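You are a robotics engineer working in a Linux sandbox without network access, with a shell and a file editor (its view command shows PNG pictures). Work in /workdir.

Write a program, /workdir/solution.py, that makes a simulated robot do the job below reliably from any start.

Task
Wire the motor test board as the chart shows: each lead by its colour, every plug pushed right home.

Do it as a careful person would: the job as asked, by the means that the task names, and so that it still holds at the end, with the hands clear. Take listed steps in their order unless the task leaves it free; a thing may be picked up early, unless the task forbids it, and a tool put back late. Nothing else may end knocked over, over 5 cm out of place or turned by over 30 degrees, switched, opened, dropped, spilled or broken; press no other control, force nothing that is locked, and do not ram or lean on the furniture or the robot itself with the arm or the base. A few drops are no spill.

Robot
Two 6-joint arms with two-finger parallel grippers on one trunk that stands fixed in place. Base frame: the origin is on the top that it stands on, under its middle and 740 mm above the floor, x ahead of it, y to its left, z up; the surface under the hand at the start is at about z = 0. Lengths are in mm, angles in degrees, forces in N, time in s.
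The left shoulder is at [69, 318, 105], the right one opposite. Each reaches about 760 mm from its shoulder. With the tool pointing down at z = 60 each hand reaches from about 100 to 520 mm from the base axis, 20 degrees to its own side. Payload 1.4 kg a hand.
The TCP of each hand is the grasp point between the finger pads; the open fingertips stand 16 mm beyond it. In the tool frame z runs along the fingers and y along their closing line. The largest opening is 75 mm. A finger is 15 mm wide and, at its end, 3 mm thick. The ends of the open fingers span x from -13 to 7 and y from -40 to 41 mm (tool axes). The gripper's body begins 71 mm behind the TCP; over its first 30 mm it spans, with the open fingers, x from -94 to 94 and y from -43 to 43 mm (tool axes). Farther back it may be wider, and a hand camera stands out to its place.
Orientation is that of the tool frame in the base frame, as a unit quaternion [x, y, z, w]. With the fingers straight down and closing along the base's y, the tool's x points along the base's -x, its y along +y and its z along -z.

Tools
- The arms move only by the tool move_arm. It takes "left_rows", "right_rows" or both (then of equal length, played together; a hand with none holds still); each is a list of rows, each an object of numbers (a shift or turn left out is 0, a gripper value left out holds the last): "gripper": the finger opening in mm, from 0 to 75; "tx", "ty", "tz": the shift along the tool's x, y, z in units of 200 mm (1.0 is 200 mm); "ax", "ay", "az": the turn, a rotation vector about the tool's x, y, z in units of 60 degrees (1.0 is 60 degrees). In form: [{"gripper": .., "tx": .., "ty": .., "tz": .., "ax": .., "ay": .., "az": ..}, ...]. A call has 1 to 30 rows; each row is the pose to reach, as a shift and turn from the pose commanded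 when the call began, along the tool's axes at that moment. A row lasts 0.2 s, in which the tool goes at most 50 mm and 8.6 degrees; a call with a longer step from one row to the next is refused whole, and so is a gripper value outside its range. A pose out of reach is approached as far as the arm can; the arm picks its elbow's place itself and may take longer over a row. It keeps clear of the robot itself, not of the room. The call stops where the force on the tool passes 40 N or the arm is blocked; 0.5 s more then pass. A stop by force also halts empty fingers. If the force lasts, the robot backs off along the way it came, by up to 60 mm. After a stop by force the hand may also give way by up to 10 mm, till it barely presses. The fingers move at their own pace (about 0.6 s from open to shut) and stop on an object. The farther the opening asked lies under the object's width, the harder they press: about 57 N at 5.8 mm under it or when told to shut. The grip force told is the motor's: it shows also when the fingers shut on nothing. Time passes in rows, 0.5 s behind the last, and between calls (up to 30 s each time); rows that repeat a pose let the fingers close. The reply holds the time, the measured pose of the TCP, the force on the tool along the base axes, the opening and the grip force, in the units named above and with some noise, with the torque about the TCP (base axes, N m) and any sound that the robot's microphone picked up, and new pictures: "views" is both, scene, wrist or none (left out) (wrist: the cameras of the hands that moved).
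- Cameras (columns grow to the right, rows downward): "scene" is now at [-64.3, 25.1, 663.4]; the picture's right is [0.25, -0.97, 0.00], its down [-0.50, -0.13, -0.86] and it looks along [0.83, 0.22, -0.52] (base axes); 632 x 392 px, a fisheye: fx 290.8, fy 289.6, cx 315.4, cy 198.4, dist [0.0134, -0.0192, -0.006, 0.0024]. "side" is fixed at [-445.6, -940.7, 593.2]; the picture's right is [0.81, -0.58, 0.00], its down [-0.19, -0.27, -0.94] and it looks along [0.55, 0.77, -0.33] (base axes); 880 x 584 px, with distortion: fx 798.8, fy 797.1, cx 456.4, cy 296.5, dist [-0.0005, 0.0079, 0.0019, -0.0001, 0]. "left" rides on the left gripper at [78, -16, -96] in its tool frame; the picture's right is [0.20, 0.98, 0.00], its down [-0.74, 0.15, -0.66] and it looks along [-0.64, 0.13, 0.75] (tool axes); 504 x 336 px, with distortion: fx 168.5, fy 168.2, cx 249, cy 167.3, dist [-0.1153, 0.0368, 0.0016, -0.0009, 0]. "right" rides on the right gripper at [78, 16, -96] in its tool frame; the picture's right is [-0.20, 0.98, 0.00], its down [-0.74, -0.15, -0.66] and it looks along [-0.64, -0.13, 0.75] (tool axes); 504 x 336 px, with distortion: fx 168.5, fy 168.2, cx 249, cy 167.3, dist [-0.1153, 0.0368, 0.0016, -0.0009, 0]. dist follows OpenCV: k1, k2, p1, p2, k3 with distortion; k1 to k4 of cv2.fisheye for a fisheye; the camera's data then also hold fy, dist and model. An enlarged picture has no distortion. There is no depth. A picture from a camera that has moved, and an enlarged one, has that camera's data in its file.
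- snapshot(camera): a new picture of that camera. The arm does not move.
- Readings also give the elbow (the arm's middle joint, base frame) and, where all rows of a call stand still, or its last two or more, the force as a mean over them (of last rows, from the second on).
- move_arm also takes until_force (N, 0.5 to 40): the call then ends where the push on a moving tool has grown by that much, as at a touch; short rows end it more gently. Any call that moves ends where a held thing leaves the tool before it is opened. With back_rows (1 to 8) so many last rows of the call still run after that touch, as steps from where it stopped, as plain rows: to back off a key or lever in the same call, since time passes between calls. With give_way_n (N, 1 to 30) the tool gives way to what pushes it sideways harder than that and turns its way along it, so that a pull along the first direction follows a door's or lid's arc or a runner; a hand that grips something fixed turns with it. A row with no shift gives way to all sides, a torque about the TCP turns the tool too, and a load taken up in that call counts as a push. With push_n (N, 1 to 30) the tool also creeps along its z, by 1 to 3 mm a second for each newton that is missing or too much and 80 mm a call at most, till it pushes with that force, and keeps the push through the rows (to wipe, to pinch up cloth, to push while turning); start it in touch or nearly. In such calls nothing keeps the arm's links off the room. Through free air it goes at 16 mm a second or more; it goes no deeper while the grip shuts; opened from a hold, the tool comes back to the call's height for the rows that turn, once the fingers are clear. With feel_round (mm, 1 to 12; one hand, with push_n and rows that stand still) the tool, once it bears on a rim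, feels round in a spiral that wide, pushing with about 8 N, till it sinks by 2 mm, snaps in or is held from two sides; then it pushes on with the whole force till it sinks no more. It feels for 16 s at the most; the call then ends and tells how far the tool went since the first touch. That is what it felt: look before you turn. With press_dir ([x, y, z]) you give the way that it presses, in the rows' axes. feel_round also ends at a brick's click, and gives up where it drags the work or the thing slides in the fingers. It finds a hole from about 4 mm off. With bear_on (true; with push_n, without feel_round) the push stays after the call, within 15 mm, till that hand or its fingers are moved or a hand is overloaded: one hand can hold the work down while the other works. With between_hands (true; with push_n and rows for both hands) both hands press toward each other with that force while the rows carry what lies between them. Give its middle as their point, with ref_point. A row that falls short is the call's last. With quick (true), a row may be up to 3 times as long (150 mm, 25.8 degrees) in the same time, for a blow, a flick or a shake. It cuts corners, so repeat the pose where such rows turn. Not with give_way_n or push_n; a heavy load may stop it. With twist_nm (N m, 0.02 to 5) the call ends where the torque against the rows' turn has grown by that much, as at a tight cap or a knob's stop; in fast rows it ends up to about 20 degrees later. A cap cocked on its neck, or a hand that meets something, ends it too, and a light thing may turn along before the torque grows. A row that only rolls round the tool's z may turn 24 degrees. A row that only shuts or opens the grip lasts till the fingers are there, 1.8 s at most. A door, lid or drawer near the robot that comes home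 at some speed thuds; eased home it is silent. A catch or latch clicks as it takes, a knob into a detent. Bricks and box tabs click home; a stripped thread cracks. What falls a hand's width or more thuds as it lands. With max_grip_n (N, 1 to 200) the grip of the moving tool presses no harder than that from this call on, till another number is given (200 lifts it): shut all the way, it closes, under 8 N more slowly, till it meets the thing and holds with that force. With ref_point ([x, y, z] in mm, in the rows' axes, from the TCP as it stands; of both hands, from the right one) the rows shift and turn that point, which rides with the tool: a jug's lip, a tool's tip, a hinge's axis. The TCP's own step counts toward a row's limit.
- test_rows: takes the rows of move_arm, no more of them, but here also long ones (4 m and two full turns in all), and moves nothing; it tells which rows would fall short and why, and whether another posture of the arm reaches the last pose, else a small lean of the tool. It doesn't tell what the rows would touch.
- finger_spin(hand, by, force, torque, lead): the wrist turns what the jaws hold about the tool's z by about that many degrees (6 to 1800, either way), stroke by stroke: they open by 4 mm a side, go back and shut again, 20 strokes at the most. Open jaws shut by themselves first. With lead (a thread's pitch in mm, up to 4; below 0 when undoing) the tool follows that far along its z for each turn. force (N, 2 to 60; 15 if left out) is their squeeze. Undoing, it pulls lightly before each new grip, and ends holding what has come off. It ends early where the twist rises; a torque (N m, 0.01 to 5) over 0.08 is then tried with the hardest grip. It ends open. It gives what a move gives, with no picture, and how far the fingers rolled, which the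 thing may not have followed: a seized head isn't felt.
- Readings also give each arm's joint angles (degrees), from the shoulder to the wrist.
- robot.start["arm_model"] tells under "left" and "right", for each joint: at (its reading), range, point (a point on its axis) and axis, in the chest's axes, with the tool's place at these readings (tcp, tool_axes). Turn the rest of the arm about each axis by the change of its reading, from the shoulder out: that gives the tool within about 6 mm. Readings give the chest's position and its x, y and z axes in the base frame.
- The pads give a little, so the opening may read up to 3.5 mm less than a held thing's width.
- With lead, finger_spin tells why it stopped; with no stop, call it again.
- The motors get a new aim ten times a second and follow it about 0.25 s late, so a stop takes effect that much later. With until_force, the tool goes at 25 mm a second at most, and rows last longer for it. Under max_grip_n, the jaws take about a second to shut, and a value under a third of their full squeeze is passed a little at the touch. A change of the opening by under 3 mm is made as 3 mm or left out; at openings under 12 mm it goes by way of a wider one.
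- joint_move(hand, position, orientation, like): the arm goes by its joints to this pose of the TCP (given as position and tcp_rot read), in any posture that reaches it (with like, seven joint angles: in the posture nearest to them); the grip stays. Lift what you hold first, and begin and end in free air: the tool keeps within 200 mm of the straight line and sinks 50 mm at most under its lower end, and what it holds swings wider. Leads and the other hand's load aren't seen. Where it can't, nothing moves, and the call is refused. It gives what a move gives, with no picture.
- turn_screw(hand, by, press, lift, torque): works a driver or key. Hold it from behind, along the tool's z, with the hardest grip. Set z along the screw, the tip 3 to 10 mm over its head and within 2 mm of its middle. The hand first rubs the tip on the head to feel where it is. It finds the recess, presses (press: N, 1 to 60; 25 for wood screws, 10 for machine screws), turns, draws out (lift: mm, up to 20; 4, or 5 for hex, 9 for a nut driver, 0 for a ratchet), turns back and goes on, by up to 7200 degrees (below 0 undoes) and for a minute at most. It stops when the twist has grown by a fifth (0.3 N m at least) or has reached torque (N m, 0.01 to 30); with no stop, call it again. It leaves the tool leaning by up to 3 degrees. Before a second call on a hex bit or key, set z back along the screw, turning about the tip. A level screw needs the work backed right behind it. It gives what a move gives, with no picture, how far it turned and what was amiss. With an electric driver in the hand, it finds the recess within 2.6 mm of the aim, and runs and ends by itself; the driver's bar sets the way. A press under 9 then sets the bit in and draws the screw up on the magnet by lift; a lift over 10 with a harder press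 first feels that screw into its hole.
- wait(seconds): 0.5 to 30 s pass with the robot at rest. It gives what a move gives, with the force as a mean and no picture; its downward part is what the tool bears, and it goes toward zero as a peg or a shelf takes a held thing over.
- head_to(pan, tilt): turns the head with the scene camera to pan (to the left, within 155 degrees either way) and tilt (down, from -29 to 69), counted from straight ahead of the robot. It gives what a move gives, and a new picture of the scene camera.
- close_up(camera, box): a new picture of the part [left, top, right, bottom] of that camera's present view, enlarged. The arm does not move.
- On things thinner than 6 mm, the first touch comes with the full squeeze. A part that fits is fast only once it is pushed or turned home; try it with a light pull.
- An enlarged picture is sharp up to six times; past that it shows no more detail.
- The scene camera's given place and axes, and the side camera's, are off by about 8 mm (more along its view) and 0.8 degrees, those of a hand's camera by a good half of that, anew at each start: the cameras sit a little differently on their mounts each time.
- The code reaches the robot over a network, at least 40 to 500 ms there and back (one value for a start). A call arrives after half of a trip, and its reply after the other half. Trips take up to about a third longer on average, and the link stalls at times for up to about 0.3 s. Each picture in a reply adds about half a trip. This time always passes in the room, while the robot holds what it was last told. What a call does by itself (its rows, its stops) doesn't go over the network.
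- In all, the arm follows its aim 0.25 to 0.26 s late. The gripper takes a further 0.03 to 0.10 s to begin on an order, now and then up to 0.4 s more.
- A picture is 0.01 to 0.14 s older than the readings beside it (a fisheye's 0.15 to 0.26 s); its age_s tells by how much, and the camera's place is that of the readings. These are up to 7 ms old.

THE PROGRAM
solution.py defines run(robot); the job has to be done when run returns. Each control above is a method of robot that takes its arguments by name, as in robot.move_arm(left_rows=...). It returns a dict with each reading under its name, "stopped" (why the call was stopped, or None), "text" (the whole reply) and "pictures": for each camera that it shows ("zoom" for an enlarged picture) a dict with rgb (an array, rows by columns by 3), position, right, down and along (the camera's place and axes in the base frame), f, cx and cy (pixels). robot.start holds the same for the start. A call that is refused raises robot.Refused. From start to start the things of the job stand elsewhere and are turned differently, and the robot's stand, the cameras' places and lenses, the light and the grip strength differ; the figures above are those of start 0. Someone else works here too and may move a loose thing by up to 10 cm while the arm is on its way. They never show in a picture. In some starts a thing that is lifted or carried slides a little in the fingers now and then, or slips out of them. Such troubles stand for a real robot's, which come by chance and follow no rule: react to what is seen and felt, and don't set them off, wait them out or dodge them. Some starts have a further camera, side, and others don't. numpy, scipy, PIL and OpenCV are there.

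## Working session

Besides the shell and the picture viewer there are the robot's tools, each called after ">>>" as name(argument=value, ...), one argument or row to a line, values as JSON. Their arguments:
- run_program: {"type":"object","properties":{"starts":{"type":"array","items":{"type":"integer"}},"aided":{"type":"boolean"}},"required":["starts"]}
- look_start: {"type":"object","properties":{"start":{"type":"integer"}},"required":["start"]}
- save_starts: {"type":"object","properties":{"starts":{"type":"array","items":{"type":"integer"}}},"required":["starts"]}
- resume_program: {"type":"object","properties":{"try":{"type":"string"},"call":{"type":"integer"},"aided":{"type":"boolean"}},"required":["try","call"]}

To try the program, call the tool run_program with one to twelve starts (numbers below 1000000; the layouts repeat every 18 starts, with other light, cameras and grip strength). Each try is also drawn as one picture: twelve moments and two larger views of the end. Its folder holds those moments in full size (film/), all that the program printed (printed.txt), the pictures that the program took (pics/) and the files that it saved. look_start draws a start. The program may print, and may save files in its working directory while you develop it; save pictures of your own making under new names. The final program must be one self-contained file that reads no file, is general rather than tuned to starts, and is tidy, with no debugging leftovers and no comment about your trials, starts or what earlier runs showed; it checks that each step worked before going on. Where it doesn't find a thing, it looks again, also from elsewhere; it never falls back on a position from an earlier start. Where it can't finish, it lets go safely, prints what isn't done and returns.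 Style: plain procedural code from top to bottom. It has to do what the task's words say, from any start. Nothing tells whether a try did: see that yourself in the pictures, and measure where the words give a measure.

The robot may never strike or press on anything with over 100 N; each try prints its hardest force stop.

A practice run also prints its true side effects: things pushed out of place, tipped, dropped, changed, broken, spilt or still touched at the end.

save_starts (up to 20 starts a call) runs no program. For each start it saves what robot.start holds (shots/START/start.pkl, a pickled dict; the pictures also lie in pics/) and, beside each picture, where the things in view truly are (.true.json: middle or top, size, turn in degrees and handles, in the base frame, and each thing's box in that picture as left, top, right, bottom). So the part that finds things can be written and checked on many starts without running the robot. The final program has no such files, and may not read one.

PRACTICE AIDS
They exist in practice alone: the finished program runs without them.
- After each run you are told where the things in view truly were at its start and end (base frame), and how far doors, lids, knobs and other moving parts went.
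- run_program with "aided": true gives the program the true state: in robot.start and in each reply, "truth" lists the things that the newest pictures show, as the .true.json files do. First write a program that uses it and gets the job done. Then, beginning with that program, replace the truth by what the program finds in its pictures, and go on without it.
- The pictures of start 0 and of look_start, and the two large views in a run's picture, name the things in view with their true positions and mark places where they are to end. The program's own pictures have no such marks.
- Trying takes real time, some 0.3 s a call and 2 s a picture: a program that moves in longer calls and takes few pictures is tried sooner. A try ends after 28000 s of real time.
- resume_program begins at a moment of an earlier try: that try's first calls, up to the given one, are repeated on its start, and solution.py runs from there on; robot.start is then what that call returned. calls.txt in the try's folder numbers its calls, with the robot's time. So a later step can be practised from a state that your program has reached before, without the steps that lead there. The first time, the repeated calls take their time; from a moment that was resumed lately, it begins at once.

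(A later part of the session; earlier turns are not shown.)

```bash
cd /workdir && cat src/p9_run.py
```

```text
# ---------------------------------------------------------------- the job

def empty_sockets(job, colour):
    """The sockets that a lead has yet to go into, the outer one first."""
    return sorted(set(job["wiring"][colour]) - set(job["seated"]), key=lambda name: -length(SOCKETS[name]))


def filled_sockets(job, colour):
    return [name for name in job["wiring"][colour] if name in job["seated"]]


def plausible(job, colour, found):
    """Those finds that are within their lead's reach and have not turned out to be something else."""
    tethers = [socket_place(job["board"], name) for name in filled_sockets(job, colour)]
    return [(plug, quality) for plug, quality in found
            if all(length(plug[0] - other) > 12 for other in job["mistaken"])
            and all(length(plug[0] - tether) < 280 for tether in tethers)]


def among_leads(job, colour, place):
    """Whether a place is under or right beside the arch of another lead, which the fingers might catch."""
    arches = [[socket_place(job["board"], name) for name in filled_sockets(job, other)]
              for other in job["wiring"] if other != colour]
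    return any(length((np.linspace(ends[0], ends[-1], 9) - place)[:, :2]).min() < 60 for ends in arches if ends)


def look_for(job, colour, place, size):
    """The loose plugs of a colour that the head sees round a place, each with how clear it is."""
    place = at_height(place, 0)
    found = plausible(job, colour, find_plugs(job, look_from_head(job, place, size), colour, place, size + 30))
    if size <= 150:
        return found
    closer = []
    for (middle, _), _ in found[:3]:
        if all(quality < 0.65 for _, quality in closer):
            closer += look_for(job, colour, middle, 150)
    return closer


def locate(job, colour):
    """The loose plugs of a colour; the head looks where they last were, then all over, round the arms."""
    x, y, _ = job["board"]
    tethers = [socket_place(job["board"], name) for name in filled_sockets(job, colour)]
    wide = tethers or [(450, y + 440), (220, y + 450), (480, y - 420), (x, y), (200, y - 420)]
    looks = [(place, 150, stance) for place in job["last seen"].get(colour, []) for stance in STANCES]
    looks += [(place, 330, stance) for stance in STANCES[:3 - len(tethers)] for place in wide]
    found, done = [], []
    for place, size, stance in looks:
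        if any(place is other for other in done):
            continue
        hand = "left" if place[1] > 0 else "right"
        park(job, other_hand(hand))
        park(job, hand, stance)
        found = distinct_plugs(found + look_for(job, colour, place, size), 0)
        if size <= 150 and in_sight(job, {"place": job["eye"]}, ball(at_height(place, 0), 50)).all():
            done.append(place)
        elif size <= 150 and stance != STANCES[-1] and all(length(plug[0] - place) > 50 for plug, _ in found):
            continue
        enough = 0.52 if size <= 150 else 0 if place is wide[-1] else 0.65
        if any(quality > enough for _, quality in found):
            job["last seen"][colour] = [found[0][0][0]]
            return [plug for plug, quality in found[:2 - len(tethers)] if quality > 0.65 * found[0][1]]
    job["mistaken"].clear()
    return []


def search_by_hand(job, colour):
    """The loose plugs of a colour that a hand's camera shows from above where they last were."""
    for place in job["last seen"].get(colour, []):
        place = at_height(place, 20)
        hand = min(HANDS, key=lambda each: reach_of(each, place))

        def outlook(pose):
            shown = in_picture(hand_camera(job, hand, pose), place + at_height(110 * circle(8), 0), 20).sum()
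            return 20 * clear(job, hand, pose, 40, 25) + shown - length(pose[0] - place) / 60

        azimuths = heading(place - ARM_BASE[hand]) + np.array([0, 40, -40, 80, -80])
        poses = [true_pose(job, hand, raised(job, hand, (place - back * direction(azimuth), tool_rotation(azimuth, 0)), 175))
                 for azimuth in azimuths for back in (30, 70, 110, 150)]
        park(job, other_hand(hand))
        found = plausible(job, colour, look_closely(job, hand, colour, max(poses, key=outlook), place, 170))
        if found and found[0][1] > 0.42:
            return [plug for plug, quality in found[:2] if quality > 0.8 * found[0][1]]
    return []


def take_turn(job, hand):
    park(job, other_hand(hand))
    job["busy"] = hand


def draw_from_heap(job, colour, plugs):
    """Draw a little at a lead that runs into a cloth right behind a plug, to see that the cloth stays behind.

    Returns whether there was such a plug.
    """
    for plug in plugs:
        way = unit(at_height(plug[1], 0))
        track = plug[0] + np.arange(25, -76, -5)[:, None] * way
        covered = (heap_height(job, track) > 0).sum()
        if not 0 < covered <= 11:
            continue
        hand = min(HANDS, key=lambda each: plan_grasp(job, each, plug)[0])
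        take_turn(job, hand)
        held = pick(job, hand, colour, plug)
        rotation = true_pose(job, hand)[1]
        for shift in (75 * UP, 45 * way + 8 * UP):
            slide(job, hand, (plug[0] + shift - rotation @ held[0], rotation), 15)
        let_go(job, hand)
        park(job, hand)
        find_heaps(job)
        if (heap_height(job, track) > 0).sum() > covered + 4:
            job["caught"].add(colour)
            raise Trouble("it is caught in a cloth and would drag it out of place")
        job["last seen"][colour] = [plug[0]]
        return True
    return False


def take_plug(job, colour):
    """Get a plug of a lead into a hand: a loose one or, to lay the lead afresh, the one that is plugged in."""
    def cost(hand, plug):
        detour = 0 if hand in able[0] else 110 if hand in able[-1] else 200
        return plan_grasp(job, hand, plug)[0] + 400 * among_leads(job, colour, plug[0]), detour

    able, filled = [takers(job, name) for name in empty_sockets(job, colour)], filled_sockets(job, colour)
    searches = (search_by_hand, locate) if job["tries"] == 3 else (locate, search_by_hand)
    limit = 400 if filled and job["tries"] % 4 else np.inf
    choices = []
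    for search in () if filled and job["tries"] % 5 == 0 else searches:
        plugs = search(job, colour)
        if not filled and draw_from_heap(job, colour, plugs):
            plugs = search(job, colour)
        choices = [(cost(hand, plug), hand, plug) for plug in plugs for hand in HANDS]
        choices = [choice for choice in choices if choice[0][0] < limit]
        if choices:
            break
    if choices:
        _, hand, plug = min(choices, key=lambda choice: sum(choice[0]))
    elif filled and takers(job, filled[0]):
        hand = takers(job, filled[0])[0]
    else:
        raise Trouble("no loose plug is in sight and within reach")
    take_turn(job, hand)
    return hand, pick(job, hand, colour, plug) if choices else pull_out(job, hand, filled[0])


def next_plug(job, colour):
    """Put a plug into one of its lead's empty sockets, or else move it to where that can be done."""
    hand, held = take_plug(job, colour)
    sockets = sorted(empty_sockets(job, colour), key=lambda name: hand not in takers(job, name))
    hands = takers(job, sockets[0]) or [hand]
    wall = find_wall(job, hand, held, socket_place(job["board"], sockets[0]))
    if not (hand in hands and wall and firmly_held(job, hand, held)):
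        put_down(job, hand, held, colour, hand if hand in hands else hands[0])
        return
    if len(sockets) == 2:
        lay_other_plug(job, hand, colour, sockets)
    held, views = stand_up(job, hand, held, colour, sockets[0])
    plug_in(job, hand, held, colour, views, sockets[0])
    job["seated"][sockets[0]] = colour
    job["tries"] = 0
    let_go(job, hand)


def free_hand(job, colour):
    """After a mishap, put down whatever the busy hand holds and draw it off."""
    hand = job["busy"]
    job["last seen"][colour] = [true_pose(job, hand)[0], *job["last seen"].get(colour, [])[:1]]
    with contextlib.suppress(Trouble):
        if holds_lead(job, hand, 13.5):
            set_grip(job, hand, 0, 15)
            put_down(job, hand, job["held"], colour, hand)
            return
    with contextlib.suppress(Trouble):
        let_go(job, hand)


def wire(job, colour):
    """Plug in both ends of a lead, trying again after each mishap."""
    job["tries"] = 0
    for _ in range(20):
        try:
            if colour in job["caught"] or not empty_sockets(job, colour):
                return
            inspect(job)
            job["tries"] += 1
            next_plug(job, colour)
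        except Trouble as trouble:
            print(f"{colour} lead: {trouble}")
            free_hand(job, colour)


def new_job(robot):
    job = {"robot": robot, "reply": robot.start, "whole": robot.start["pictures"],
           "wiring": {}, "chart": None, "walls": [], "heaps": np.zeros((200, 400)),
           "seated": {}, "snapped": 0, "seated looks": {}, "last seen": {}, "caught": set(),
           "trails": {}, "mistaken": [], "failed grasps": [], "failed hands": {},
           "busy": "left", "held": held_at(PAD, HELD_ANGLE), "tether": None}
    job["eye"] = as_view(job["whole"]["scene"])["place"]
    job["command"] = {hand: read_joints(job, hand) for hand in HANDS}
    job["camera"] = {hand: in_frame(as_view(job["whole"][hand]), read_pose(job, hand)) for hand in HANDS}
    return job


def prepare(job):
    """Find the board, read the chart and calibrate; returns whether all that worked."""
    cameras = ("scene",) + HANDS
    job.update(offset=dict.fromkeys(HANDS, np.zeros(6)), shift=dict.fromkeys(HANDS, np.zeros(3)),
               mount=dict.fromkeys(cameras, np.zeros(6)), balance={camera: np.ones(3) for camera in cameras})
    try:
        find_board(job)
        for hand in HANDS:
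            park(job, hand)
            anchor(job, hand)
        survey(job)
        calibrate(job)
        survey(job)
        remember_board(job)
    except Trouble as trouble:
        print(f"Getting ready: {trouble}")
        return False
    return True


def lead_order(job):
    """Far sockets before near ones, and inner before outer."""
    first = {colour: SOCKETS[names[0]] for colour, names in job["wiring"].items()}
    return sorted(first, key=lambda colour: (-first[colour][0], abs(first[colour][1])))


def run(robot):
    job = new_job(robot)
    if not any(prepare(job) for _ in range(3)):
        print("Not done: no lead is plugged in.")
        return
    for _ in range(3):
        for colour in lead_order(job):
            wire(job, colour)
        with contextlib.suppress(Trouble):
            inspect(job)
        missing = [f"{colour} into {name}" for colour in job["wiring"] for name in empty_sockets(job, colour)]
        if not missing:
            print("The board is wired as the chart shows.")
            return
    print("Not done: " + ", ".join(missing) + ".")
```

```bash
cd /workdir && cat src/p4_see.py
```

```text
# ---------------------------------------------------------------- chart and room

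def hue_saturation_value(rgb):
    return np.moveaxis(cv2.cvtColor(np.float32(rgb) + 1, cv2.COLOR_RGB2HSV), -1, 0)


def four_corners(points):
    """Corners of a four-sided patch of pixels, clockwise from its top left."""
    hull = cv2.convexHull(np.float32(points))
    corners = cv2.approxPolyN(hull, 4).reshape(4, 2)
    return corners[np.argsort(heading((corners - corners.mean(0)).T))]


def colour_name(rgb, paper):
    hue, saturation, value = hue_saturation_value([[rgb / paper * 200]]).ravel()
    if saturation > 0.45 and value > 65:
        return min(HUES, key=lambda name: abs(wrap(hue - HUES[name])))
    return "black" if value < 90 else "white" if value > 206 else None


def read_chart(job, view):
    """The two sockets of each colour and the foot of the sheet, or None if the picture does not tell."""
    hue, saturation, value = hue_saturation_value(cv2.GaussianBlur(view["rgb"], (0, 0), 0.7))
    green = (np.abs(hue - 115) < 35) & (saturation > 0.12) & (saturation < 0.4) & (value > 50)
    green = ndimage.binary_opening(green, np.ones((3, 3)))
    labels, count = ndimage.label(ndimage.binary_dilation(green, iterations=6))
    near, far, right, left, _ = BLOCKS[0]
    drawn = np.float32([[far, left], [far, right], [near, right], [near, left]])
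    for label in range(1, count + 1):
        pixels = np.argwhere(green & (labels == label))[:, ::-1]
        if len(pixels) < 1200 or length(to_board(job["board"], on_level(view, pixels.mean(0), TOP))) < 120:
            continue
        plan = cv2.getPerspectiveTransform(drawn, four_corners(pixels))

        def colour_at(spots):
            return np.median(sample(view["rgb"], cv2.perspectiveTransform(spots[None], plan)[0]), 0)

        paper = colour_at(np.array([[x, y] for x in (-30, 10, 50) for y in (-160, 135, 160)], float))
        wiring = {}
        for name, spot in SOCKETS.items():
            wiring.setdefault(colour_name(colour_at(spot + 2.5 * circle(12)), paper), []).append(name)
        if None not in wiring and all(len(ends) == 2 for ends in wiring.values()):
            return wiring, on_level(view, cv2.perspectiveTransform(SHEET[None, 2:], plan)[0], 0)
    return None


def find_chart(job):
    """Read the wiring off the chart and note the chart as something to keep clear of."""
    for y, radius in ((-140, 270), (-140, 200), (0, 400), (200, 300), (-400, 300)):
        reading = read_chart(job, look_from_head(job, from_board(job["board"], [260, y, 140]), radius))
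        if reading:
            job["wiring"], foot = reading
            x, y, _ = to_board(job["board"], foot).T
            job["chart"] = (job["board"], (x.mean(), x.mean() + 200, y.min(), y.max(), 340))
            return
    raise Trouble("the chart cannot be read")


def table_edge(view, azimuth, nearest):
    """The clearest long step from dark table to light wall in about that direction: (normal, distance)."""
    light = np.log(cv2.GaussianBlur(view["rgb"][..., 2], (0, 0), 1) + 8)
    distances, best = np.arange(nearest, nearest + 700, 4.0), (-np.inf, None, None)
    for normal in direction(azimuth + np.arange(-8, 8.1, 0.5)):
        points = distances[:, None, None] * normal + np.arange(-1000, 1000, 10)[:, None] * np.cross(UP, normal)
        step = sample(light, to_pixel(view, points + 14 * normal)) - sample(light, to_pixel(view, points - 8 * normal))
        votes = ((ramp(step, 0.15, 0.5) - ramp(step, -0.15, -0.5)) * in_picture(view, points, 5)).sum(1)
        if votes.max() > best[0]:
            best = (votes.max(), normal, distances[votes.argmax()])
    return best[1:]


def note_heaps(job, view):
    """Enter wide, strongly coloured things such as cloths in the map of heights (5 mm cells)."""
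    grid = level_grid((-100, -1000), (900, 1000), 5, 0)
    hue, saturation, _ = hue_saturation_value(sample(view["rgb"], to_pixel(view, grid)))
    heap = ndimage.binary_opening((saturation > 0.58) & in_picture(view, grid), iterations=3)
    heap = ndimage.binary_fill_holes(ndimage.binary_closing(heap, iterations=3))
    job["heaps"] = np.maximum(job["heaps"], np.minimum(7 * ndimage.distance_transform_edt(heap), 130))


def heap_height(job, points):
    return ndimage.map_coordinates(job["heaps"], np.moveaxis((points[..., :2] + [100, 1000]) / 5, -1, 0), order=1)


def ground(job, points):
    """Height of the table, the board or a block under each point."""
    x, y, _ = np.moveaxis(to_board(job["board"], at_height(points, 0))[..., None], -2, 0)
    x0, x1, y0, y1, top = np.array([PLATE, *BLOCKS, *MOTORS]).T
    return (top * ((x > x0) & (x < x1) & (y > y0) & (y < y1))).max(-1)


def outside_boxes(frame, boxes, points):
    """How far each point is from the nearest of some boxes, which stand in a frame like the board's."""
    x0, x1, y0, y1, top = np.array(boxes).T
    x, y, z = np.moveaxis(to_board(frame, points)[..., None], -2, 0)
    return np.max([x0 - x, x - x1, y0 - y, y - y1, z - top], 0).min(-1)


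def room_around(job, points):
    """How far each point is from the table and everything known to stand on or around it."""
    plugs = [(x - 7, x + 7, y - 7, y + 7, TOP + 45) for x, y in map(SOCKETS.get, job["seated"])]
    gaps = [outside_boxes(job["board"], [PLATE, *BLOCKS, *MOTORS, *plugs], points)]
    if job["chart"]:
        gaps.append(outside_boxes(job["chart"][0], job["chart"][1:], points))
    gaps.append(points[..., 2] - heap_height(job, points))
    gaps += [distance - points @ normal for normal, distance in job["walls"]]
    gaps += [np.maximum(length(points[..., :2] - base[:2]) - 60, points[..., 2] - 170) for base in ARM_BASE.values()]
    gaps.append(length(points[..., :2]) - 60)
    return np.min(gaps, 0)


def gripper_points(hand, gap):
    """Points on the fingers, the housing and the camera, in the tool's frame."""
    fingers = [(x, side * min(gap / 2 + 3 + 30 * part, 47), 16 - 88 * part)
               for part in (0, 0.07, 0.14, 0.2, 0.35, 0.5, 0.65, 0.8, 1) for side in (-1, 1)
               for x in np.linspace(7, -4 - 86 * part, 6)]
    housing = itertools.product((-88, -44, 0), (-42, 0, 42), (-75, -130, -200))
    camera = itertools.product((74, 102), MIRROR[hand] * np.array([0, 15, 30]), (-96, -124))
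    bracket = itertools.product((20, 40, 58), (-15, 0, 15), (-92,))
    return np.array([*fingers, *housing, *camera, *bracket], float)


def clear(job, hand, pose, gap, margin):
    """Whether the gripper keeps a margin at a pose; toward the fingertips the margin shrinks to nothing."""
    outline = gripper_points(hand, gap)
    points = pose[0] + outline @ pose[1].T
    shoulder, elbow, wrist = chain(hand, joints_of(hand, pose))[1][1:4]
    room = np.minimum(room_around(job, points), length(points[:, None] - np.linspace(shoulder, elbow, 8)).min(1) - 42)
    return (reach_of(hand, pose[0]) > 135 and min(reach_of(other_hand(hand), wrist), length(wrist[:2]) + 45) > 185 + margin
            and (room > np.minimum(margin, 0.38 * (16 - outline[:, 2])) - 1.5).all())


def find_heaps(job):
    """Map the heaps on both sides of the board; returns the view to the left."""
    x, y, _ = job["board"]
    job["heaps"] = np.zeros_like(job["heaps"])
    for place in ([x + 80, y - 420, 0], [x + 130, y + 400, 0]):
        view = look_from_head(job, np.array(place), 380)
        note_heaps(job, view)
    return view


def survey(job):
    """Find what the arms have to keep clear of: the chart, the walls and any heaps on the table."""
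    find_chart(job)
    view = find_heaps(job)
    job["walls"] = [table_edge(view, 90, job["board"][1] + 400), table_edge(view, 0, job["board"][0] + 300)]


# ---------------------------------------------------------------- travelling

def raised(job, hand, pose, height, reach=None):
    """Motor angles above a pose, or moved in or out to a reach; the tool leans outward if it has to."""
    outward, z = unit(at_height(pose[0] - ARM_BASE[hand], 0)), max(height, pose[0][2])
    reach, lean = max(reach or reach_of(hand, pose[0]), min(NEAREST, 90 + 0.7 * z)), 0
    for _ in range(60):
        place = at_height(ARM_BASE[hand] + reach * outward, z)
        joints = motor_angles(job, hand, (place, turn(lean * np.cross(outward, UP)) @ pose[1]))
        if joints[3] > JOINT_MAX[3] - 1:
            lean += 3
        elif joints[2] < JOINT_MIN[2]:
            reach -= 10
        else:
            break
    return np.clip(joints, JOINT_MIN, JOINT_MAX)


def travel_height(job, start, end):
    """A short way is taken directly; a long one above the board, or above the arches of the leads on it."""
    way = np.linspace(start, end, 20)
    nearest = min((length((way - socket_place(job["board"], name))[:, :2]).min() for name in job["seated"]),
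                  default=np.inf)
    if length((end - start)[:2]) < (110 if nearest > 40 and room_around(job, way).min() > 35 else 70):
        return 0
    return 190 if nearest < 150 else 130


def on_tether(job, route):
    """A route drawn in so far that the held lead stays slack, if its other end is plugged in."""
    if job["tether"] is None:
        return route
    ways = np.array([position for position, _ in route]) - job["tether"]
    reach = np.maximum(np.linspace(*length(ways[[0, -1]]), len(ways)), SLACK_LEAD)
    ways *= np.minimum(reach / length(ways), 1)[:, None]
    return [(job["tether"] + way, rotation) for way, (_, rotation) in zip(ways, route)]


def travel(job, hand, pose, height=None, hanging=0, **options):
    """Go to a pose through free air: up, round whatever is in the way of the hand or its load, and down."""
    start, gap, routes = true_pose(job, hand), opening(job, hand), []
    height = height or max(travel_height(job, start[0], pose[0]), start[0][2], pose[0][2])
    unavoidable = 2.0 * sum(not clear(job, hand, end, gap, 25) for end in (start, pose))
    for first, last in ((None, None), (None, 380), (380, None), (240, 240), (300, 300), (380, 380)):
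        stops = [raised(job, hand, end, height, reach)
                 for end, reach in ((start, None), (start, first), (pose, last), (pose, None))]
        across = [true_pose(job, hand, stops[0])]
        for here, there in zip(stops, stops[1:]):
            count = int(np.ceil(np.abs((there - here) / JOINT_STEP).max()))
            across += [true_pose(job, hand, joints) for joints in np.linspace(here, there, count + 1)[1:]]
        route = on_tether(job, line(start, across[0], 40) + across[1:] + line(across[-1], pose, 40))
        faults = sum(1 + 5 * (not clear(job, hand, each, gap, 3)) for each in route
                     if not clear(job, hand, each, gap, 25))
        if hanging:
            faults += 0.1 * (room_around(job, np.array([each[0] for each in across]) - hanging * UP) < 70).sum()
        routes.append((faults + 0.05 * len(route), route))
        if faults <= unavoidable:
            break
    move(job, hand, min(routes, key=lambda route: route[0])[1], step=49, **options)


def park(job, hand, stance=STANCES[0]):
    azimuth, radius = -MIRROR[hand] * stance[0], stance[1]
    pose = (at_height(ARM_BASE[hand] + radius * direction(azimuth), 160), tool_rotation(azimuth, 10))
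    if length(true_pose(job, hand)[0] - pose[0]) > 40:
        travel(job, hand, pose)


# ---------------------------------------------------------------- finding plugs

def tint(view, colour, near):
    """Three images: how like a plug's body each pixel is, a level that drops by 1 at its outline, how like a pin."""
    rgb = cv2.GaussianBlur(view["rgb"], (0, 0), 0.6)
    hue, saturation, value = hue_saturation_value(rgb)
    cell = max(1.0, 2 * view["lens"][0, 0] / length(near - view["place"]))
    coarse = cv2.resize(np.uint8(np.minimum(rgb, 255)), None, fx=1 / cell, fy=1 / cell, interpolation=cv2.INTER_AREA)
    wide = cv2.morphologyEx(coarse.max(2), cv2.MORPH_OPEN, cv2.getStructuringElement(cv2.MORPH_ELLIPSE, (11, 11)))
    lighter = value / (cv2.resize(np.maximum(cv2.medianBlur(coarse.max(2), 25), wide), value.shape[::-1]) + 1.0)
    glint = ramp(lighter, 1.15, 1.8) * ramp(saturation, 0.28, 0.16)
    if colour in HUES:
        width, pale, full = TINTS[colour]
        level = body = (ramp(np.abs(wrap(hue - HUES[colour])), width, width - 7)
                        * ramp(saturation, pale, full) * ramp(value, 12, 30))
    elif colour == "white":
        level = body = ramp(lighter, 1.1, 1.5) * ramp(saturation, 0.24, 0.14)
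    else:
        # Black is neutral, whereas the table is brownish and the board bluish, in the shade too.
        warmth = cv2.GaussianBlur(np.log((rgb[..., 0] + 3) / (rgb[..., 2] + 3)), (0, 0), 0.6)
        warmth -= np.median(np.r_[TABLE_WARMTH, warmth[np.abs(warmth - TABLE_WARMTH) < 0.13]]) - TABLE_WARMTH
        neutral = ramp(np.abs(warmth - 0.04), 0.18, 0.09) * ramp(saturation, 0.3, 0.2)
        body = neutral * ramp(lighter, 1.3, 0.9)
        level = neutral - 1.5 * np.log(value + 8)
        glint = np.maximum(glint, neutral * ramp(lighter, 0.7, 1.1))
    glint = cv2.dilate(np.float32(glint), np.ones((int(cell) | 1,) * 2, np.uint8))
    return np.float32(np.dstack([body, level, cv2.GaussianBlur(glint, (0, 0), cell / 3)]))


def outline_score(view, image, middles, ways, edge):
    """How well a tint fills the outlines of plugs, probed edge mm to either side, and glints at their pins."""
    rays = unit(middles - view["place"])
    sides = unit(np.cross(ways, rays))
    forward = np.cross(rays, sides)
    bulge = forward * np.abs((ways * rays).sum(-1, keepdims=True))
    # A probe is (along the plug, to its side, round its end, straight on).
    inner = [(-7, 0, 0, 0), (0, 0, 0, 0), (7, 0, 0, 0), (-24, 0, 0, 0)]
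    outer = [(0, -11, 0, 0), (0, 11, 0, 0), (PIN_END, 0, 0, 6), (PIN_END, 0, 0, 3)]
    for side in (-1, 1):
        for along in (-21.5, -19, -9, -5, -1, 3, 7, 11):
            radius = np.interp(along, PLUG_ALONG, PLUG_RADIUS)
            inner.append((along, side * max(radius - edge, 0), 0, 0))
            outer.append((along, side * (radius + edge), 0, 0))
        for along, out, end in ((SHOULDER, 3.6, 1), (SHOULDER, 4.6, 1), (-12.5, 4.8, -1)):
            rim = end * np.sqrt(BODY_RADIUS ** 2 - out ** 2)
            inner.append((along, side * (out - edge / 2), rim, -end * edge))
            outer.append((along, side * (out + edge / 2), rim, end * edge))
    pin = [(19, 0, 0, 0), (21, 0, 0, 0), (20, -8, 0, 0), (20, 8, 0, 0), (PIN_END, 0, 0, 6)]
    points = middles[:, None] + np.array(inner + outer + pin) @ np.stack([ways, sides, bulge, forward], 1)
    body, level, glint = np.moveaxis(sample(image, to_pixel(view, points)), -1, 0)
    steps = np.clip(level[:, :len(inner)] - level[:, len(inner):-len(pin)], -1, in_picture(view, points[:, :len(inner)]))
    filled = steps.mean(1) * ramp(body[:, :len(inner)].mean(1), 0, 0.5) * ramp(length(bulge), 1, 0.85)
    return filled * (0.6 + 0.5 * (glint[:, -5:-3].mean(1) - glint[:, -3:].mean(1)))


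def in_sight(job, view, points):
    """Whether no arm, seated plug or chart stands between a camera and each point."""
    things = [(socket_place(job["board"], name) + z * UP, 9 * (name in job["seated"]))
              for name in SOCKETS for z in (5, 15, 25, 35)]
    for hand in HANDS:
        pose = true_pose(job, hand)
        if length(pose[0] - view["place"]) < 160:
            continue
        joints = np.vstack([at_height(ARM_BASE[hand], 0), chain(hand, read_joints(job, hand))[1][1:5], pose[0]])
        for ends, radii in zip(zip(joints, joints[1:]), ((70, 55), (46, 50), (50, 35), (35, 35), (55, 25))):
            things += zip(np.linspace(*ends, 10), np.linspace(*radii, 10))
    middles, radii = map(np.array, zip(*things))
    misses = length(np.cross(unit(points - view["place"])[:, None], middles - view["place"]))
    frame, (front, _, right, left, _) = job["chart"]
    eye, spots = to_board(frame, view["place"]), to_board(frame, points)
    crossing = eye[1] + (spots[:, 1] - eye[1]) * (front - eye[0]) / np.maximum(spots[:, 0] - eye[0], 1)
    return (misses > radii).all(1) & ~((spots[:, 0] > front + 15) & (crossing > right + 15) & (crossing < left - 15))


def best_of(score, start, spread, rounds=9, count=200):
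    """Parameters near start with the highest score, by narrowing random search."""
    random = np.random.default_rng(0)
    best, spread = np.array(start, float), np.array(spread, float)
    for _ in range(rounds):
        trials = best + spread * random.normal(size=(count, len(best))) * (random.random((count, len(best))) < 0.6)
        trials[0] = best
        scores = score(trials)
        best, spread = trials[scores.argmax()], spread * 0.72
    return best, scores.max()


def lying_plugs(job, parameters):
    """Plugs from rows of (x, y, azimuth, elevation), each resting on what is under it."""
    ways = direction(parameters[:, 2], parameters[:, 3])
    along = np.array([-22.5, -17, -11, -5, 1, 7, 13.5, 18, 22.5])
    under = ground(job, parameters[:, None, :2] + along[:, None] * ways[:, None, :2])
    rest = (under + np.interp(along, PLUG_ALONG, PLUG_RADIUS) - along * ways[:, 2:]).max(1)
    return np.c_[parameters[:, :2], rest], ways


def fit_lying_plug(job, view, image, start, edges):
    """Refine a lying plug in a tint; where the picture leaves a choice, it lies low, and not with its pin up."""
    spread = np.array([4, 4, 10, 10.0])
    for edge in edges:
        def score(parameters):
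            middles, ways = lying_plugs(job, parameters)
            odd = 0.008 * (middles[:, 2] - ground(job, middles)) + np.maximum(-0.04 * ways[:, 2], 0.3 * ways[:, 2])
            return outline_score(view, image, middles, ways, edge) - odd

        start, _ = best_of(score, start, spread)
        spread /= 2.5
    middles, ways = lying_plugs(job, start[None])
    return (middles[0], ways[0]), outline_score(view, image, middles, ways, edges[-1])[0]


def doubt(job, plug, colour):
    """What to take off a fit, since edges, lettering and motors can look like a black or white plug."""
    near = [outside_boxes(job["board"], boxes, at_height(plug[0], 0)) < 12 for boxes in (BLOCKS, MOTORS)]
    return 0 if colour in HUES else 0.1 + max(0.08 * near[0], 0.22 * near[1])


def distinct_plugs(fits, least):
    """Those fits that are clear enough and no repeat of a better one, the clearest first."""
    plugs = []
    for plug, quality in sorted(fits, key=lambda fit: -fit[1]):
        if quality > least and all(length(plug[0] - other[0]) > 14 for other, _ in plugs):
            plugs.append((plug, quality))
    return plugs


def find_plugs(job, view, colour, near, radius):
    """The loose plugs of a colour that a picture shows around a place, the clearest first."""
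    image = tint(view, colour, near)
    grid = level_grid(near - radius, near + radius, 2, 0)
    grid[..., 2] = ground(job, grid) + BODY_RADIUS
    plan = sample(image, to_pixel(view, grid))[..., 0] * in_picture(view, grid)
    blob = cv2.GaussianBlur(plan, (0, 0), 2) - 0.7 * cv2.GaussianBlur(plan, (0, 0), 8)
    peaks = (blob == ndimage.maximum_filter(blob, 5)) & (blob > 0.33)
    peaks[peaks] = (room_around(job, grid[peaks] + 40 * UP) > 0) & in_sight(job, view, grid[peaks])
    fine = np.clip(1.4 * length(near - view["place"]) / view["lens"][0, 0], 0.8, 1.8)
    found = []
    for spot in grid[peaks][np.argsort(-blob[peaks])[:40]]:
        trials = np.array([[*(spot + shift * direction(azimuth))[:2], azimuth, 0]
                           for azimuth in range(0, 360, 10) for shift in (-7, -2, 3)])
        scores = outline_score(view, image, at_height(trials, spot[2]), direction(trials[:, 2]), 2.5)
        if scores.max() > 0.25:
            start = trials[scores.argmax()]
            fits = [fit_lying_plug(job, view, image, start + [0, 0, flip, 0], (2.2, fine)) for flip in (0, 180)]
            plug, quality = max(fits, key=lambda fit: fit[1])
            found.append((plug, quality - doubt(job, plug, colour)))
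    return distinct_plugs(found, 0.38)


def stereo_score(views, images, middles, ways, edge):
    """The outline score over two views; where they leave a choice, a plug's pin does not point up."""
    fits = [outline_score(view, image, middles, ways, edge) for view, image in zip(views, images)]
    return np.mean(fits, 0) - 0.2 * np.maximum(ways[:, 2] - 0.1, 0)


def fit_plug_in_space(views, images, plug):
    """Refine a plug in two views; returns it and how well it fits."""
    ray = unit(plug[0] - np.mean([view["place"] for view in views], 0))
    side = unit(np.cross(plug[1], ray))
    shifts = np.array([4 * np.cross(ray, side), 1.5 * side, 5 * ray])
    leans = np.array([0.13 * side, 0.3 * np.cross(plug[1], side)])

    def plugs(changes):
        return plug[0] + changes[:, :3] @ shifts, unit(plug[1] + changes[:, 3:] @ leans)

    fine, best = np.clip(1.4 * length(plug[0] - views[0]["place"]) / views[0]["lens"][0, 0], 0.8, 1.8), np.zeros(5)
    for edge, spread in ((2.2, 1), (fine, 0.5), (fine / 2, 0.2)):
        best, _ = best_of(lambda changes: stereo_score(views, images, *plugs(changes), edge), best, [spread] * 5, 6, 100)
    middles, ways = plugs(best[None])
    return (middles[0], ways[0]), stereo_score(views, images, middles, ways, fine)[0]


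def triangulate_plugs(job, views, colour, near, radius):
    """The loose plugs of a colour that two pictures show around a place, however they lie, lean or hang."""
    images = [tint(view, colour, near) for view in views]
    grid = np.array([level_grid(near - radius, near + radius, 2.5, z) for z in range(0, 80, 3)])
    solid = np.min([sample(image, to_pixel(view, grid))[..., 0] * in_picture(view, grid)
                    for view, image in zip(views, images)], 0)
    blob = ndimage.gaussian_filter(solid, (0, 1.6, 1.6)) - 0.7 * ndimage.gaussian_filter(solid, (0, 6.4, 6.4))
    peaks = (blob == ndimage.maximum_filter(blob, (7, 5, 5))) & (blob > 0.3)
    peaks[peaks] = (grid[peaks][:, 2] > ground(job, grid[peaks]) - 16) & (room_around(job, grid[peaks] + 40 * UP) > 0)
    trials = np.array(list(itertools.product(range(0, 360, 12), (20, 0, -20, -40, -60, -75), (-8, -3, 2, 7), (-3, 0, 3))))
    ways = direction(trials[:, 0], trials[:, 1])
    shifts = trials[:, 2:3] * ways + trials[:, 3:] * direction(trials[:, 0] + 90)
    starts = []
    for spot in grid[peaks][np.argsort(-blob[peaks])[:radius // 6]]:
        scores = stereo_score(views, images, spot + shifts, ways, 2.8)
        for _ in range(4):
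            best = scores.argmax()
            starts.append((scores[best], (spot + shifts[best], ways[best])))
            scores[(ways @ ways[best] > 0.8) & (length(shifts - shifts[best]) < 7)] = -1
    starts.sort(key=lambda start: -start[0])
    found = []
    for (middle, way), quality in (fit_plug_in_space(views, images, plug) for score, plug in starts[:30] if score > 0.2):
        if in_sight(job, views[-1], middle[None])[0]:
            lowest = ground(job, ball(middle, 5)).min() + BODY_RADIUS - 1
            plug = (at_height(middle, max(middle[2], lowest)), way)
            found.append((plug, quality - doubt(job, plug, colour)))
    return distinct_plugs(found, 0.3)


def look_closely(job, hand, colour, pose, near, radius):
    """Take a hand to a pose and find the plugs round a place. Only the wrist rolls between the two pictures."""
    joints, roll = motor_angles(job, hand, pose), np.eye(6)[5]
    asides = [true_pose(job, hand, joints + angle * roll) for angle in (32, -32, 20, -20)
              if abs(joints[5] + angle) < JOINT_MAX[5]]
    travel(job, hand, max(asides, key=lambda aside: clear(job, hand, aside, 40, 15)), grip=40)
    area = near + ball(0, radius) * [1, 1, 0.4]
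    settle(job, hand)
    first = look_from_hand(job, hand, area)
    drive(job, hand, [np.r_[job["command"][hand][:5], joints[5]]])
    call(job, "wait", seconds=0.5)
    return triangulate_plugs(job, [first, look_from_hand(job, hand, area)], colour, near, radius)


# ---------------------------------------------------------------- watching the board

def look_at_board(job):
    """The head's view of the board, and an image of it in which shade counts for less than colour."""
    view = look_from_head(job, from_board(job["board"], [20, 0, TOP]), 250)
    image = cv2.GaussianBlur(np.log(view["rgb"] + 15), (0, 0), 1.2)
    return view, image - np.float32(0.6) * image.mean(2, keepdims=True)


def remember_board(job):
    """Note what the board looks like, point by point, and what shows where plugs will stand."""
    view, image = look_at_board(job)
    points = level_grid((PLATE[0] - 9, PLATE[2] - 9), (PLATE[1] + 9, PLATE[3] + 9), 4, 0).reshape(-1, 3)
    points += np.random.default_rng(0).uniform(-2, 2, points.shape)
    points[:, 2] = ground(job, from_board(job["board"], points))
    job["looks"] = points, sample(image, to_pixel(view, from_board(job["board"], points)))
    job["empty looks"] = {name: above_socket(job, view, image, name) for name in SOCKETS}


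def above_socket(job, view, image, name):
    return sample(image, to_pixel(view, socket_place(job["board"], name) + np.arange(0, 24, 1.5)[:, None] * UP))


def track_board(job):
    """Follow the board if it has been shifted; returns the head's view and image of it."""
    view, image = look_at_board(job)
    board = job["board"]
    for every, spread, rounds, count in ((13, [60, 60, 10], 11, 200), (1, [1.5, 1.5, 0.5], 6, 50)):
        points, colours = (each[::every] for each in job["looks"])

        def likeness(boards):
            seen = sample(image, to_pixel(view, np.array([from_board(each, points) for each in boards])))
            return 1 - ramp(length(seen - colours), 0, 0.25).mean(1)

        board, _ = best_of(likeness, board, spread, rounds, count)
    before, after = likeness([job["board"], board])
    if after > max(before + 0.01, 0.3) and length((board - job["board"]) * [1, 1, 2]) > 1.5:
        job["board"] = board
    return view, image


def inspect(job):
    """With the hands out of the way, see where the board is and, if a plug was heard to pop out, which one."""
    def change(name):
        contrast = length(looks[name] - job["empty looks"][name]).mean() + 0.1
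        return (length(looks[name] - earlier[name]).mean() if name in earlier else 0.1) / contrast

    for hand in HANDS:
        park(job, hand)
    view, image = track_board(job)
    earlier = job["seated looks"]
    looks = job["seated looks"] = {name: above_socket(job, view, image, name) for name in job["seated"]}
    for name in sorted(looks, key=change)[max(job["snapped"], 0):]:
        colour = job["seated"].pop(name)
        job["last seen"][colour] = [socket_place(job["board"], name)]
        print(f"{colour} lead: the plug has come out of socket {name}")
```

```bash
cd /workdir && cat build.sh m3.py m7.py ed.py; ls; ls shots runs | head -100
```

```text
#!/bin/sh
cd /workdir
if [ -n "$1" ]; then cat src/p*.py dbg.py "$@" > solution.py; else cat src/p*.py > solution.py; fi
python3 -m py_compile solution.py && (python3 -m pyflakes solution.py 2>/dev/null | grep -v redefin | head; true)
def hook(name,after=None,before=None):
    f=globals()[name]
    def g(*a,**k):
        if before: before(*a,**k)
        r=f(*a,**k)
        if after: after(r,*a,**k)
        return r
    globals()[name]=g
def B(job,p): return to_board(job['board'],p).round().astype(int)
def f1(x): return round(float(x),1)
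_print=print
def log(*a): _print(f"[{D['n']} t{D['job']['reply']['clock']:.0f} r{time.time()-D['t0']:.0f}]",*a,file=D['f'],flush=True)
class Enough(BaseException): pass
def print(*a):
    log('!!',*a);D['troubles']=D.get('troubles',0)+1
    if 'Traceback' in str(a) or 'File' in str(a): _print(*a)
def tr(job): return [(B(job,t['centre']).tolist(),t.get('tilt')) for t in true_plugs(D['c'])]
def begin(job,c):
    D.update(c=c);call(job,'wait',seconds=.5);save(job,f"job{D['n']}");log('==',c,empty_sockets(job,c),job['tries'])
    if D.get('troubles',0)>=TROUBLES or time.time()-D['t0']>SECONDS: raise Enough
hook('solve_calibration',lambda r,job,s,t:log('cal',round(r,2),job['board'],list(t),[len(v) for v in s.values()]))
hook('next_plug',before=begin)
hook('track_board',lambda r,job:(D['b'] is job['board'] or log('  board moved',job['board']-D['b']),rec('board',job,r[0])),lambda job:D.update(b=job['board']))
hook('pull_out',lambda r,job,h,n:log(' pulled',h,n,*D['steps']),lambda *a:D.update(steps=[]))
hook('set_grip',lambda r,job,h,o,force=200:o==0 and force==200 and traceback.extract_stack()[-3].name in('pick','pull_out') and log('  shut',opening(job,h),tool_point(true_pose(job,h),PAD)-D['aim']))
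hook('free_hand',before=lambda job,c:log('  free',opening(job,job['busy']),*D.get('steps',[])))
hook('find_plugs',lambda r,job,v,c,near,rad:(rec('hand' if rad<100 else 'head',job,v,near=near,radius=rad,colour=c),log('  see',rad,[(B(job,p[0]).tolist(),round(heading(p[1])),round(float(q),2)) for p,q in r[:3]])))
def stereo(r,job,vs,c,near,rad):
    rec('hand',job,vs[1],near=near,radius=rad,colour=c,other=dict(vs[0],rgb=np.uint8(np.clip(vs[0]['rgb']+.5,0,255))))
    log('  ste',rad,[(B(job,p[0]).tolist(),round(heading(p[1])),round(np.degrees(np.arccos(-p[1][2]))),round(float(q),2)) for p,q in r[:3]],'T',[t for t in tr(job) if length(t[0]-B(job,near))<rad+20])
hook('triangulate_plugs',stereo)
def hang(r,job,h,pose,height=None,hanging=0,**k):
    if hanging and HANG: rec('end',job,look_from_head(job,true_pose(job,h)[0]-100*UP,170))
HANG=0
hook('travel',hang)
hook('pick',lambda r,job,h,c,p,*a:log(' picked',h,hinge(r),round(held_angle(r)),opening(job,h)))
hook('put_down',lambda r,job,*a:log(' put down',B(job,job['last seen'][D['c']][0])))
hook('lay_other_plug',lambda r,job,*a:log(' laid',B(job,job['last seen'][D['c']][0])))
hook('look_at_held',lambda r,job,h,held:rec('held',job,r,hand=h,colour=D['c'],held=held))
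hook('fit_held',lambda r,v,c,held,*a:log('  held',hinge(r[0]),f1(held_angle(r[0])),'exp',f1(held_angle(held)),round(float(r[1]),2),opening(D['job'],D['job']['busy']),tr(D['job'])))
def step(r,job,h,p):
    held,w=D['sw'];q=tool_point(true_pose(job,h),hinge(held))-w[0];D['steps'].append(f"{q@w[1]-PIN_RADIUS:.0f},{q[2]:.0f},{(job['command'][h]-read_joints(job,h))[3]:.1f},{opening(job,h)}")
hook('press_on',lambda *a:'swing' in [f.name for f in traceback.extract_stack()] and step(*a))
hook("swing",lambda r,job,h,held,w,b:log('  swung at',B(job,w[0]),round(heading(w[1])),*D['steps']),lambda job,h,held,w,b:D.update(sw=(held,w),steps=[]))
hook('socket_near',lambda r,v,g:D.update(sq=r[1]))
hook('touch_and_look',lambda r,job,h,held,c,v,s,az,side:log('  touch az',round(az),'hinge',hinge(r[0]),'socket off',(r[1]-s)[:2],round(D['sq'],2)))
hook('come_down',lambda r,job,h,p,t,tol,b:D.update(aim=t) or tol<1 and log('  down',tool_point(true_pose(job,h),p)-t))
hook('pushing',lambda r,h,j,p,f:D['steps'].append(f"{TOP-tool_point(true_pose(D['job'],h),p)[2]:.1f}/{D['job']['reply'][h+'_ft_force'][2]:.0f}"))
hook('anchor',before=lambda job,h:log('  anchor',h,job['command'][h]-read_joints(job,h)))
hook('plan_grasp',lambda r,job,h,p,like=None:like and r[1] and log('  plan',h,round(r[0]),r[2],read_joints(job,h).round()))
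hook('push_home',lambda r,job,h,held,az,s:log('  push',r,tool_point(true_pose(job,h),pin_end(held))-s,job['snapped'],*D['steps']),lambda *a:D.update(steps=[]))
hook('draw_from_heap',lambda r,job,c,p:r and log('  drawn from heap'))
hook('note_heaps',lambda r,job,v:rec('end',job,v))
def main(job):
    D['job']=job;D['f']=open('log.txt','w')
    try:
        if not job['wiring']: prepare(job)
        if 'looks' not in job: job['chart']=(job['board'],job['chart'][0]);[park(job,h) for h in HANDS];remember_board(job)
        for k in range(2):
            for c in ORDER or lead_order(job): wire(job,c)
            inspect(job)
    except Enough: pass
    if holds_lead(job,job['busy']): let_go(job,job['busy'])
    inspect(job)
    rec('end',job,look_from_head(job,from_board(job['board'],[20,0,40]),230))
    _print(len(job['seated']),'seated',D.get('troubles',0),'troubles',round(time.time()-D['t0']),'s')
ORDER=None;TROUBLES=4;SECONDS=1200
TROUBLES=12;SECONDS=2700
import glob
def sub(old,new,count=1):
    hits=[f for f in sorted(glob.glob('/workdir/src/p*.py')) if old in open(f).read()]
    assert len(hits)==1,(len(hits),old[:70])
    s=open(hits[0]).read();assert count==0 or s.count(old)==count,(s.count(old),old[:70])
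    open(hits[0],'w').write(s.replace(old,new))
def put(code,after=None):
    """replace (or add after another) top-level functions"""
    import re
    for part in re.split(r'\n\n\n(?=def )',code.strip('\n')):
        name=re.match(r'def (\w+)',part).group(1)
        def find(n):
            for f in sorted(glob.glob('/workdir/src/p*.py')):
                s=open(f).read();m=re.search(r'^def '+n+r'\(.*?(?=\n\n\n\S|\n*\Z)',s,re.S|re.M)
                if m: return f,s,m
        hit=find(name)
        if hit: f,s,m=hit;s=s[:m.start()]+part+s[m.end():]
        else: f,s,m=find(after);s=s[:m.end()]+'\n\n\n'+part+s[m.end():]
        open(f,'w').write(s);after=name
def drop(name):
    import re
    for f in sorted(glob.glob('/workdir/src/p*.py')):
        s=open(f).read();open(f,'w').write(re.sub(r'^def '+name+r'\(.*?(\n\n\n(?=\S)|\n*\Z)','',s,flags=re.S|re.M))
__pycache__
ba.pkl
ba.py
black.pkl
boards.pkl
build.sh
cal.pkl
cal.py
cal2.pkl
cloth.py
dbg.py
downs.py
drops.py
e.py
e1.py
e2.py
e3.py
e4.py
e5.py
e50.py
e51.py
e52.py
e6.py
e7.py
e8.py
ed.py
ends.py
ev.py
hd_black.pkl
hd_white.pkl
kin.py
last.py
lg.py
lib0.py
m1.py
m10.py
m11.py
m2.py
m3.py
m4.py
m5.py
m6.py
m7.py
m8.py
m9.py
mkbw.py
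mock.py
mock2.py
mont.py
off.py
old
picks.py
pics
pics.py
pops.py
runs
selfedge.pkl
shots
show.py
sm.py
solution.py
src
src_024
src_026
src_044
src_046
src_047
src_050
src_051
st_black.pkl
st_white.pkl
start0
sw2.py
swings.py
t.py
t1.py
t10.py
t11.py
t12.py
t13.py
t14.py
t15.py
t2.py
t3.py
t4.py
t5.py
t6.py
t7.py
t8.py
t9.py
tails.py
tails2.py
tcal.py
tfind.py
theld.py
util.py
v
vis0.py
wd_black.pkl
wd_white.pkl
zs.py
runs:
002_start0
003_start0
004_start0
005_start0
006_start0
007_start0
008_start0
009_start0
010_start0
011_start0
012_start0
013_start0
014_start0
015_start1
015_start2
015_start3
015_start4
015_start5
015_start6
016_start1
016_start2
016_start3
016_start4
017_start6
018_start6
019_start0
020_start0
020_start2
020_start4
020_start6
021_start2
021_start4
021_start8
021_start9
022_start2
022_start4
022_start6
022_start9
023_start0
023_start2
023_start6
023_start9
024_start0
024_start2
024_start6
024_start9
025_start0
025_start2
025_start6
025_start9
026_start0
026_start2
026_start6
026_start9
027_start9
028_start6
029_start9
030_start6
031_start0
031_start15
031_start4
031_start6
032_start0
033_start1
033_start13
033_start6
033_start8
034_start1
034_start13
034_start6
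034_start8
035_start15
035_start4
035_start7
035_start8
036_start10
036_start14
036_start16
036_start8
037_start10
037_start14
037_start17
037_start8
038_start10
038_start16
038_start17
038_start4
040_start17
040_start35
040_start53
040_start71
041_start17
041_start35
041_start53
041_start71
042_start10
042_start16
042_start17
042_start4
```

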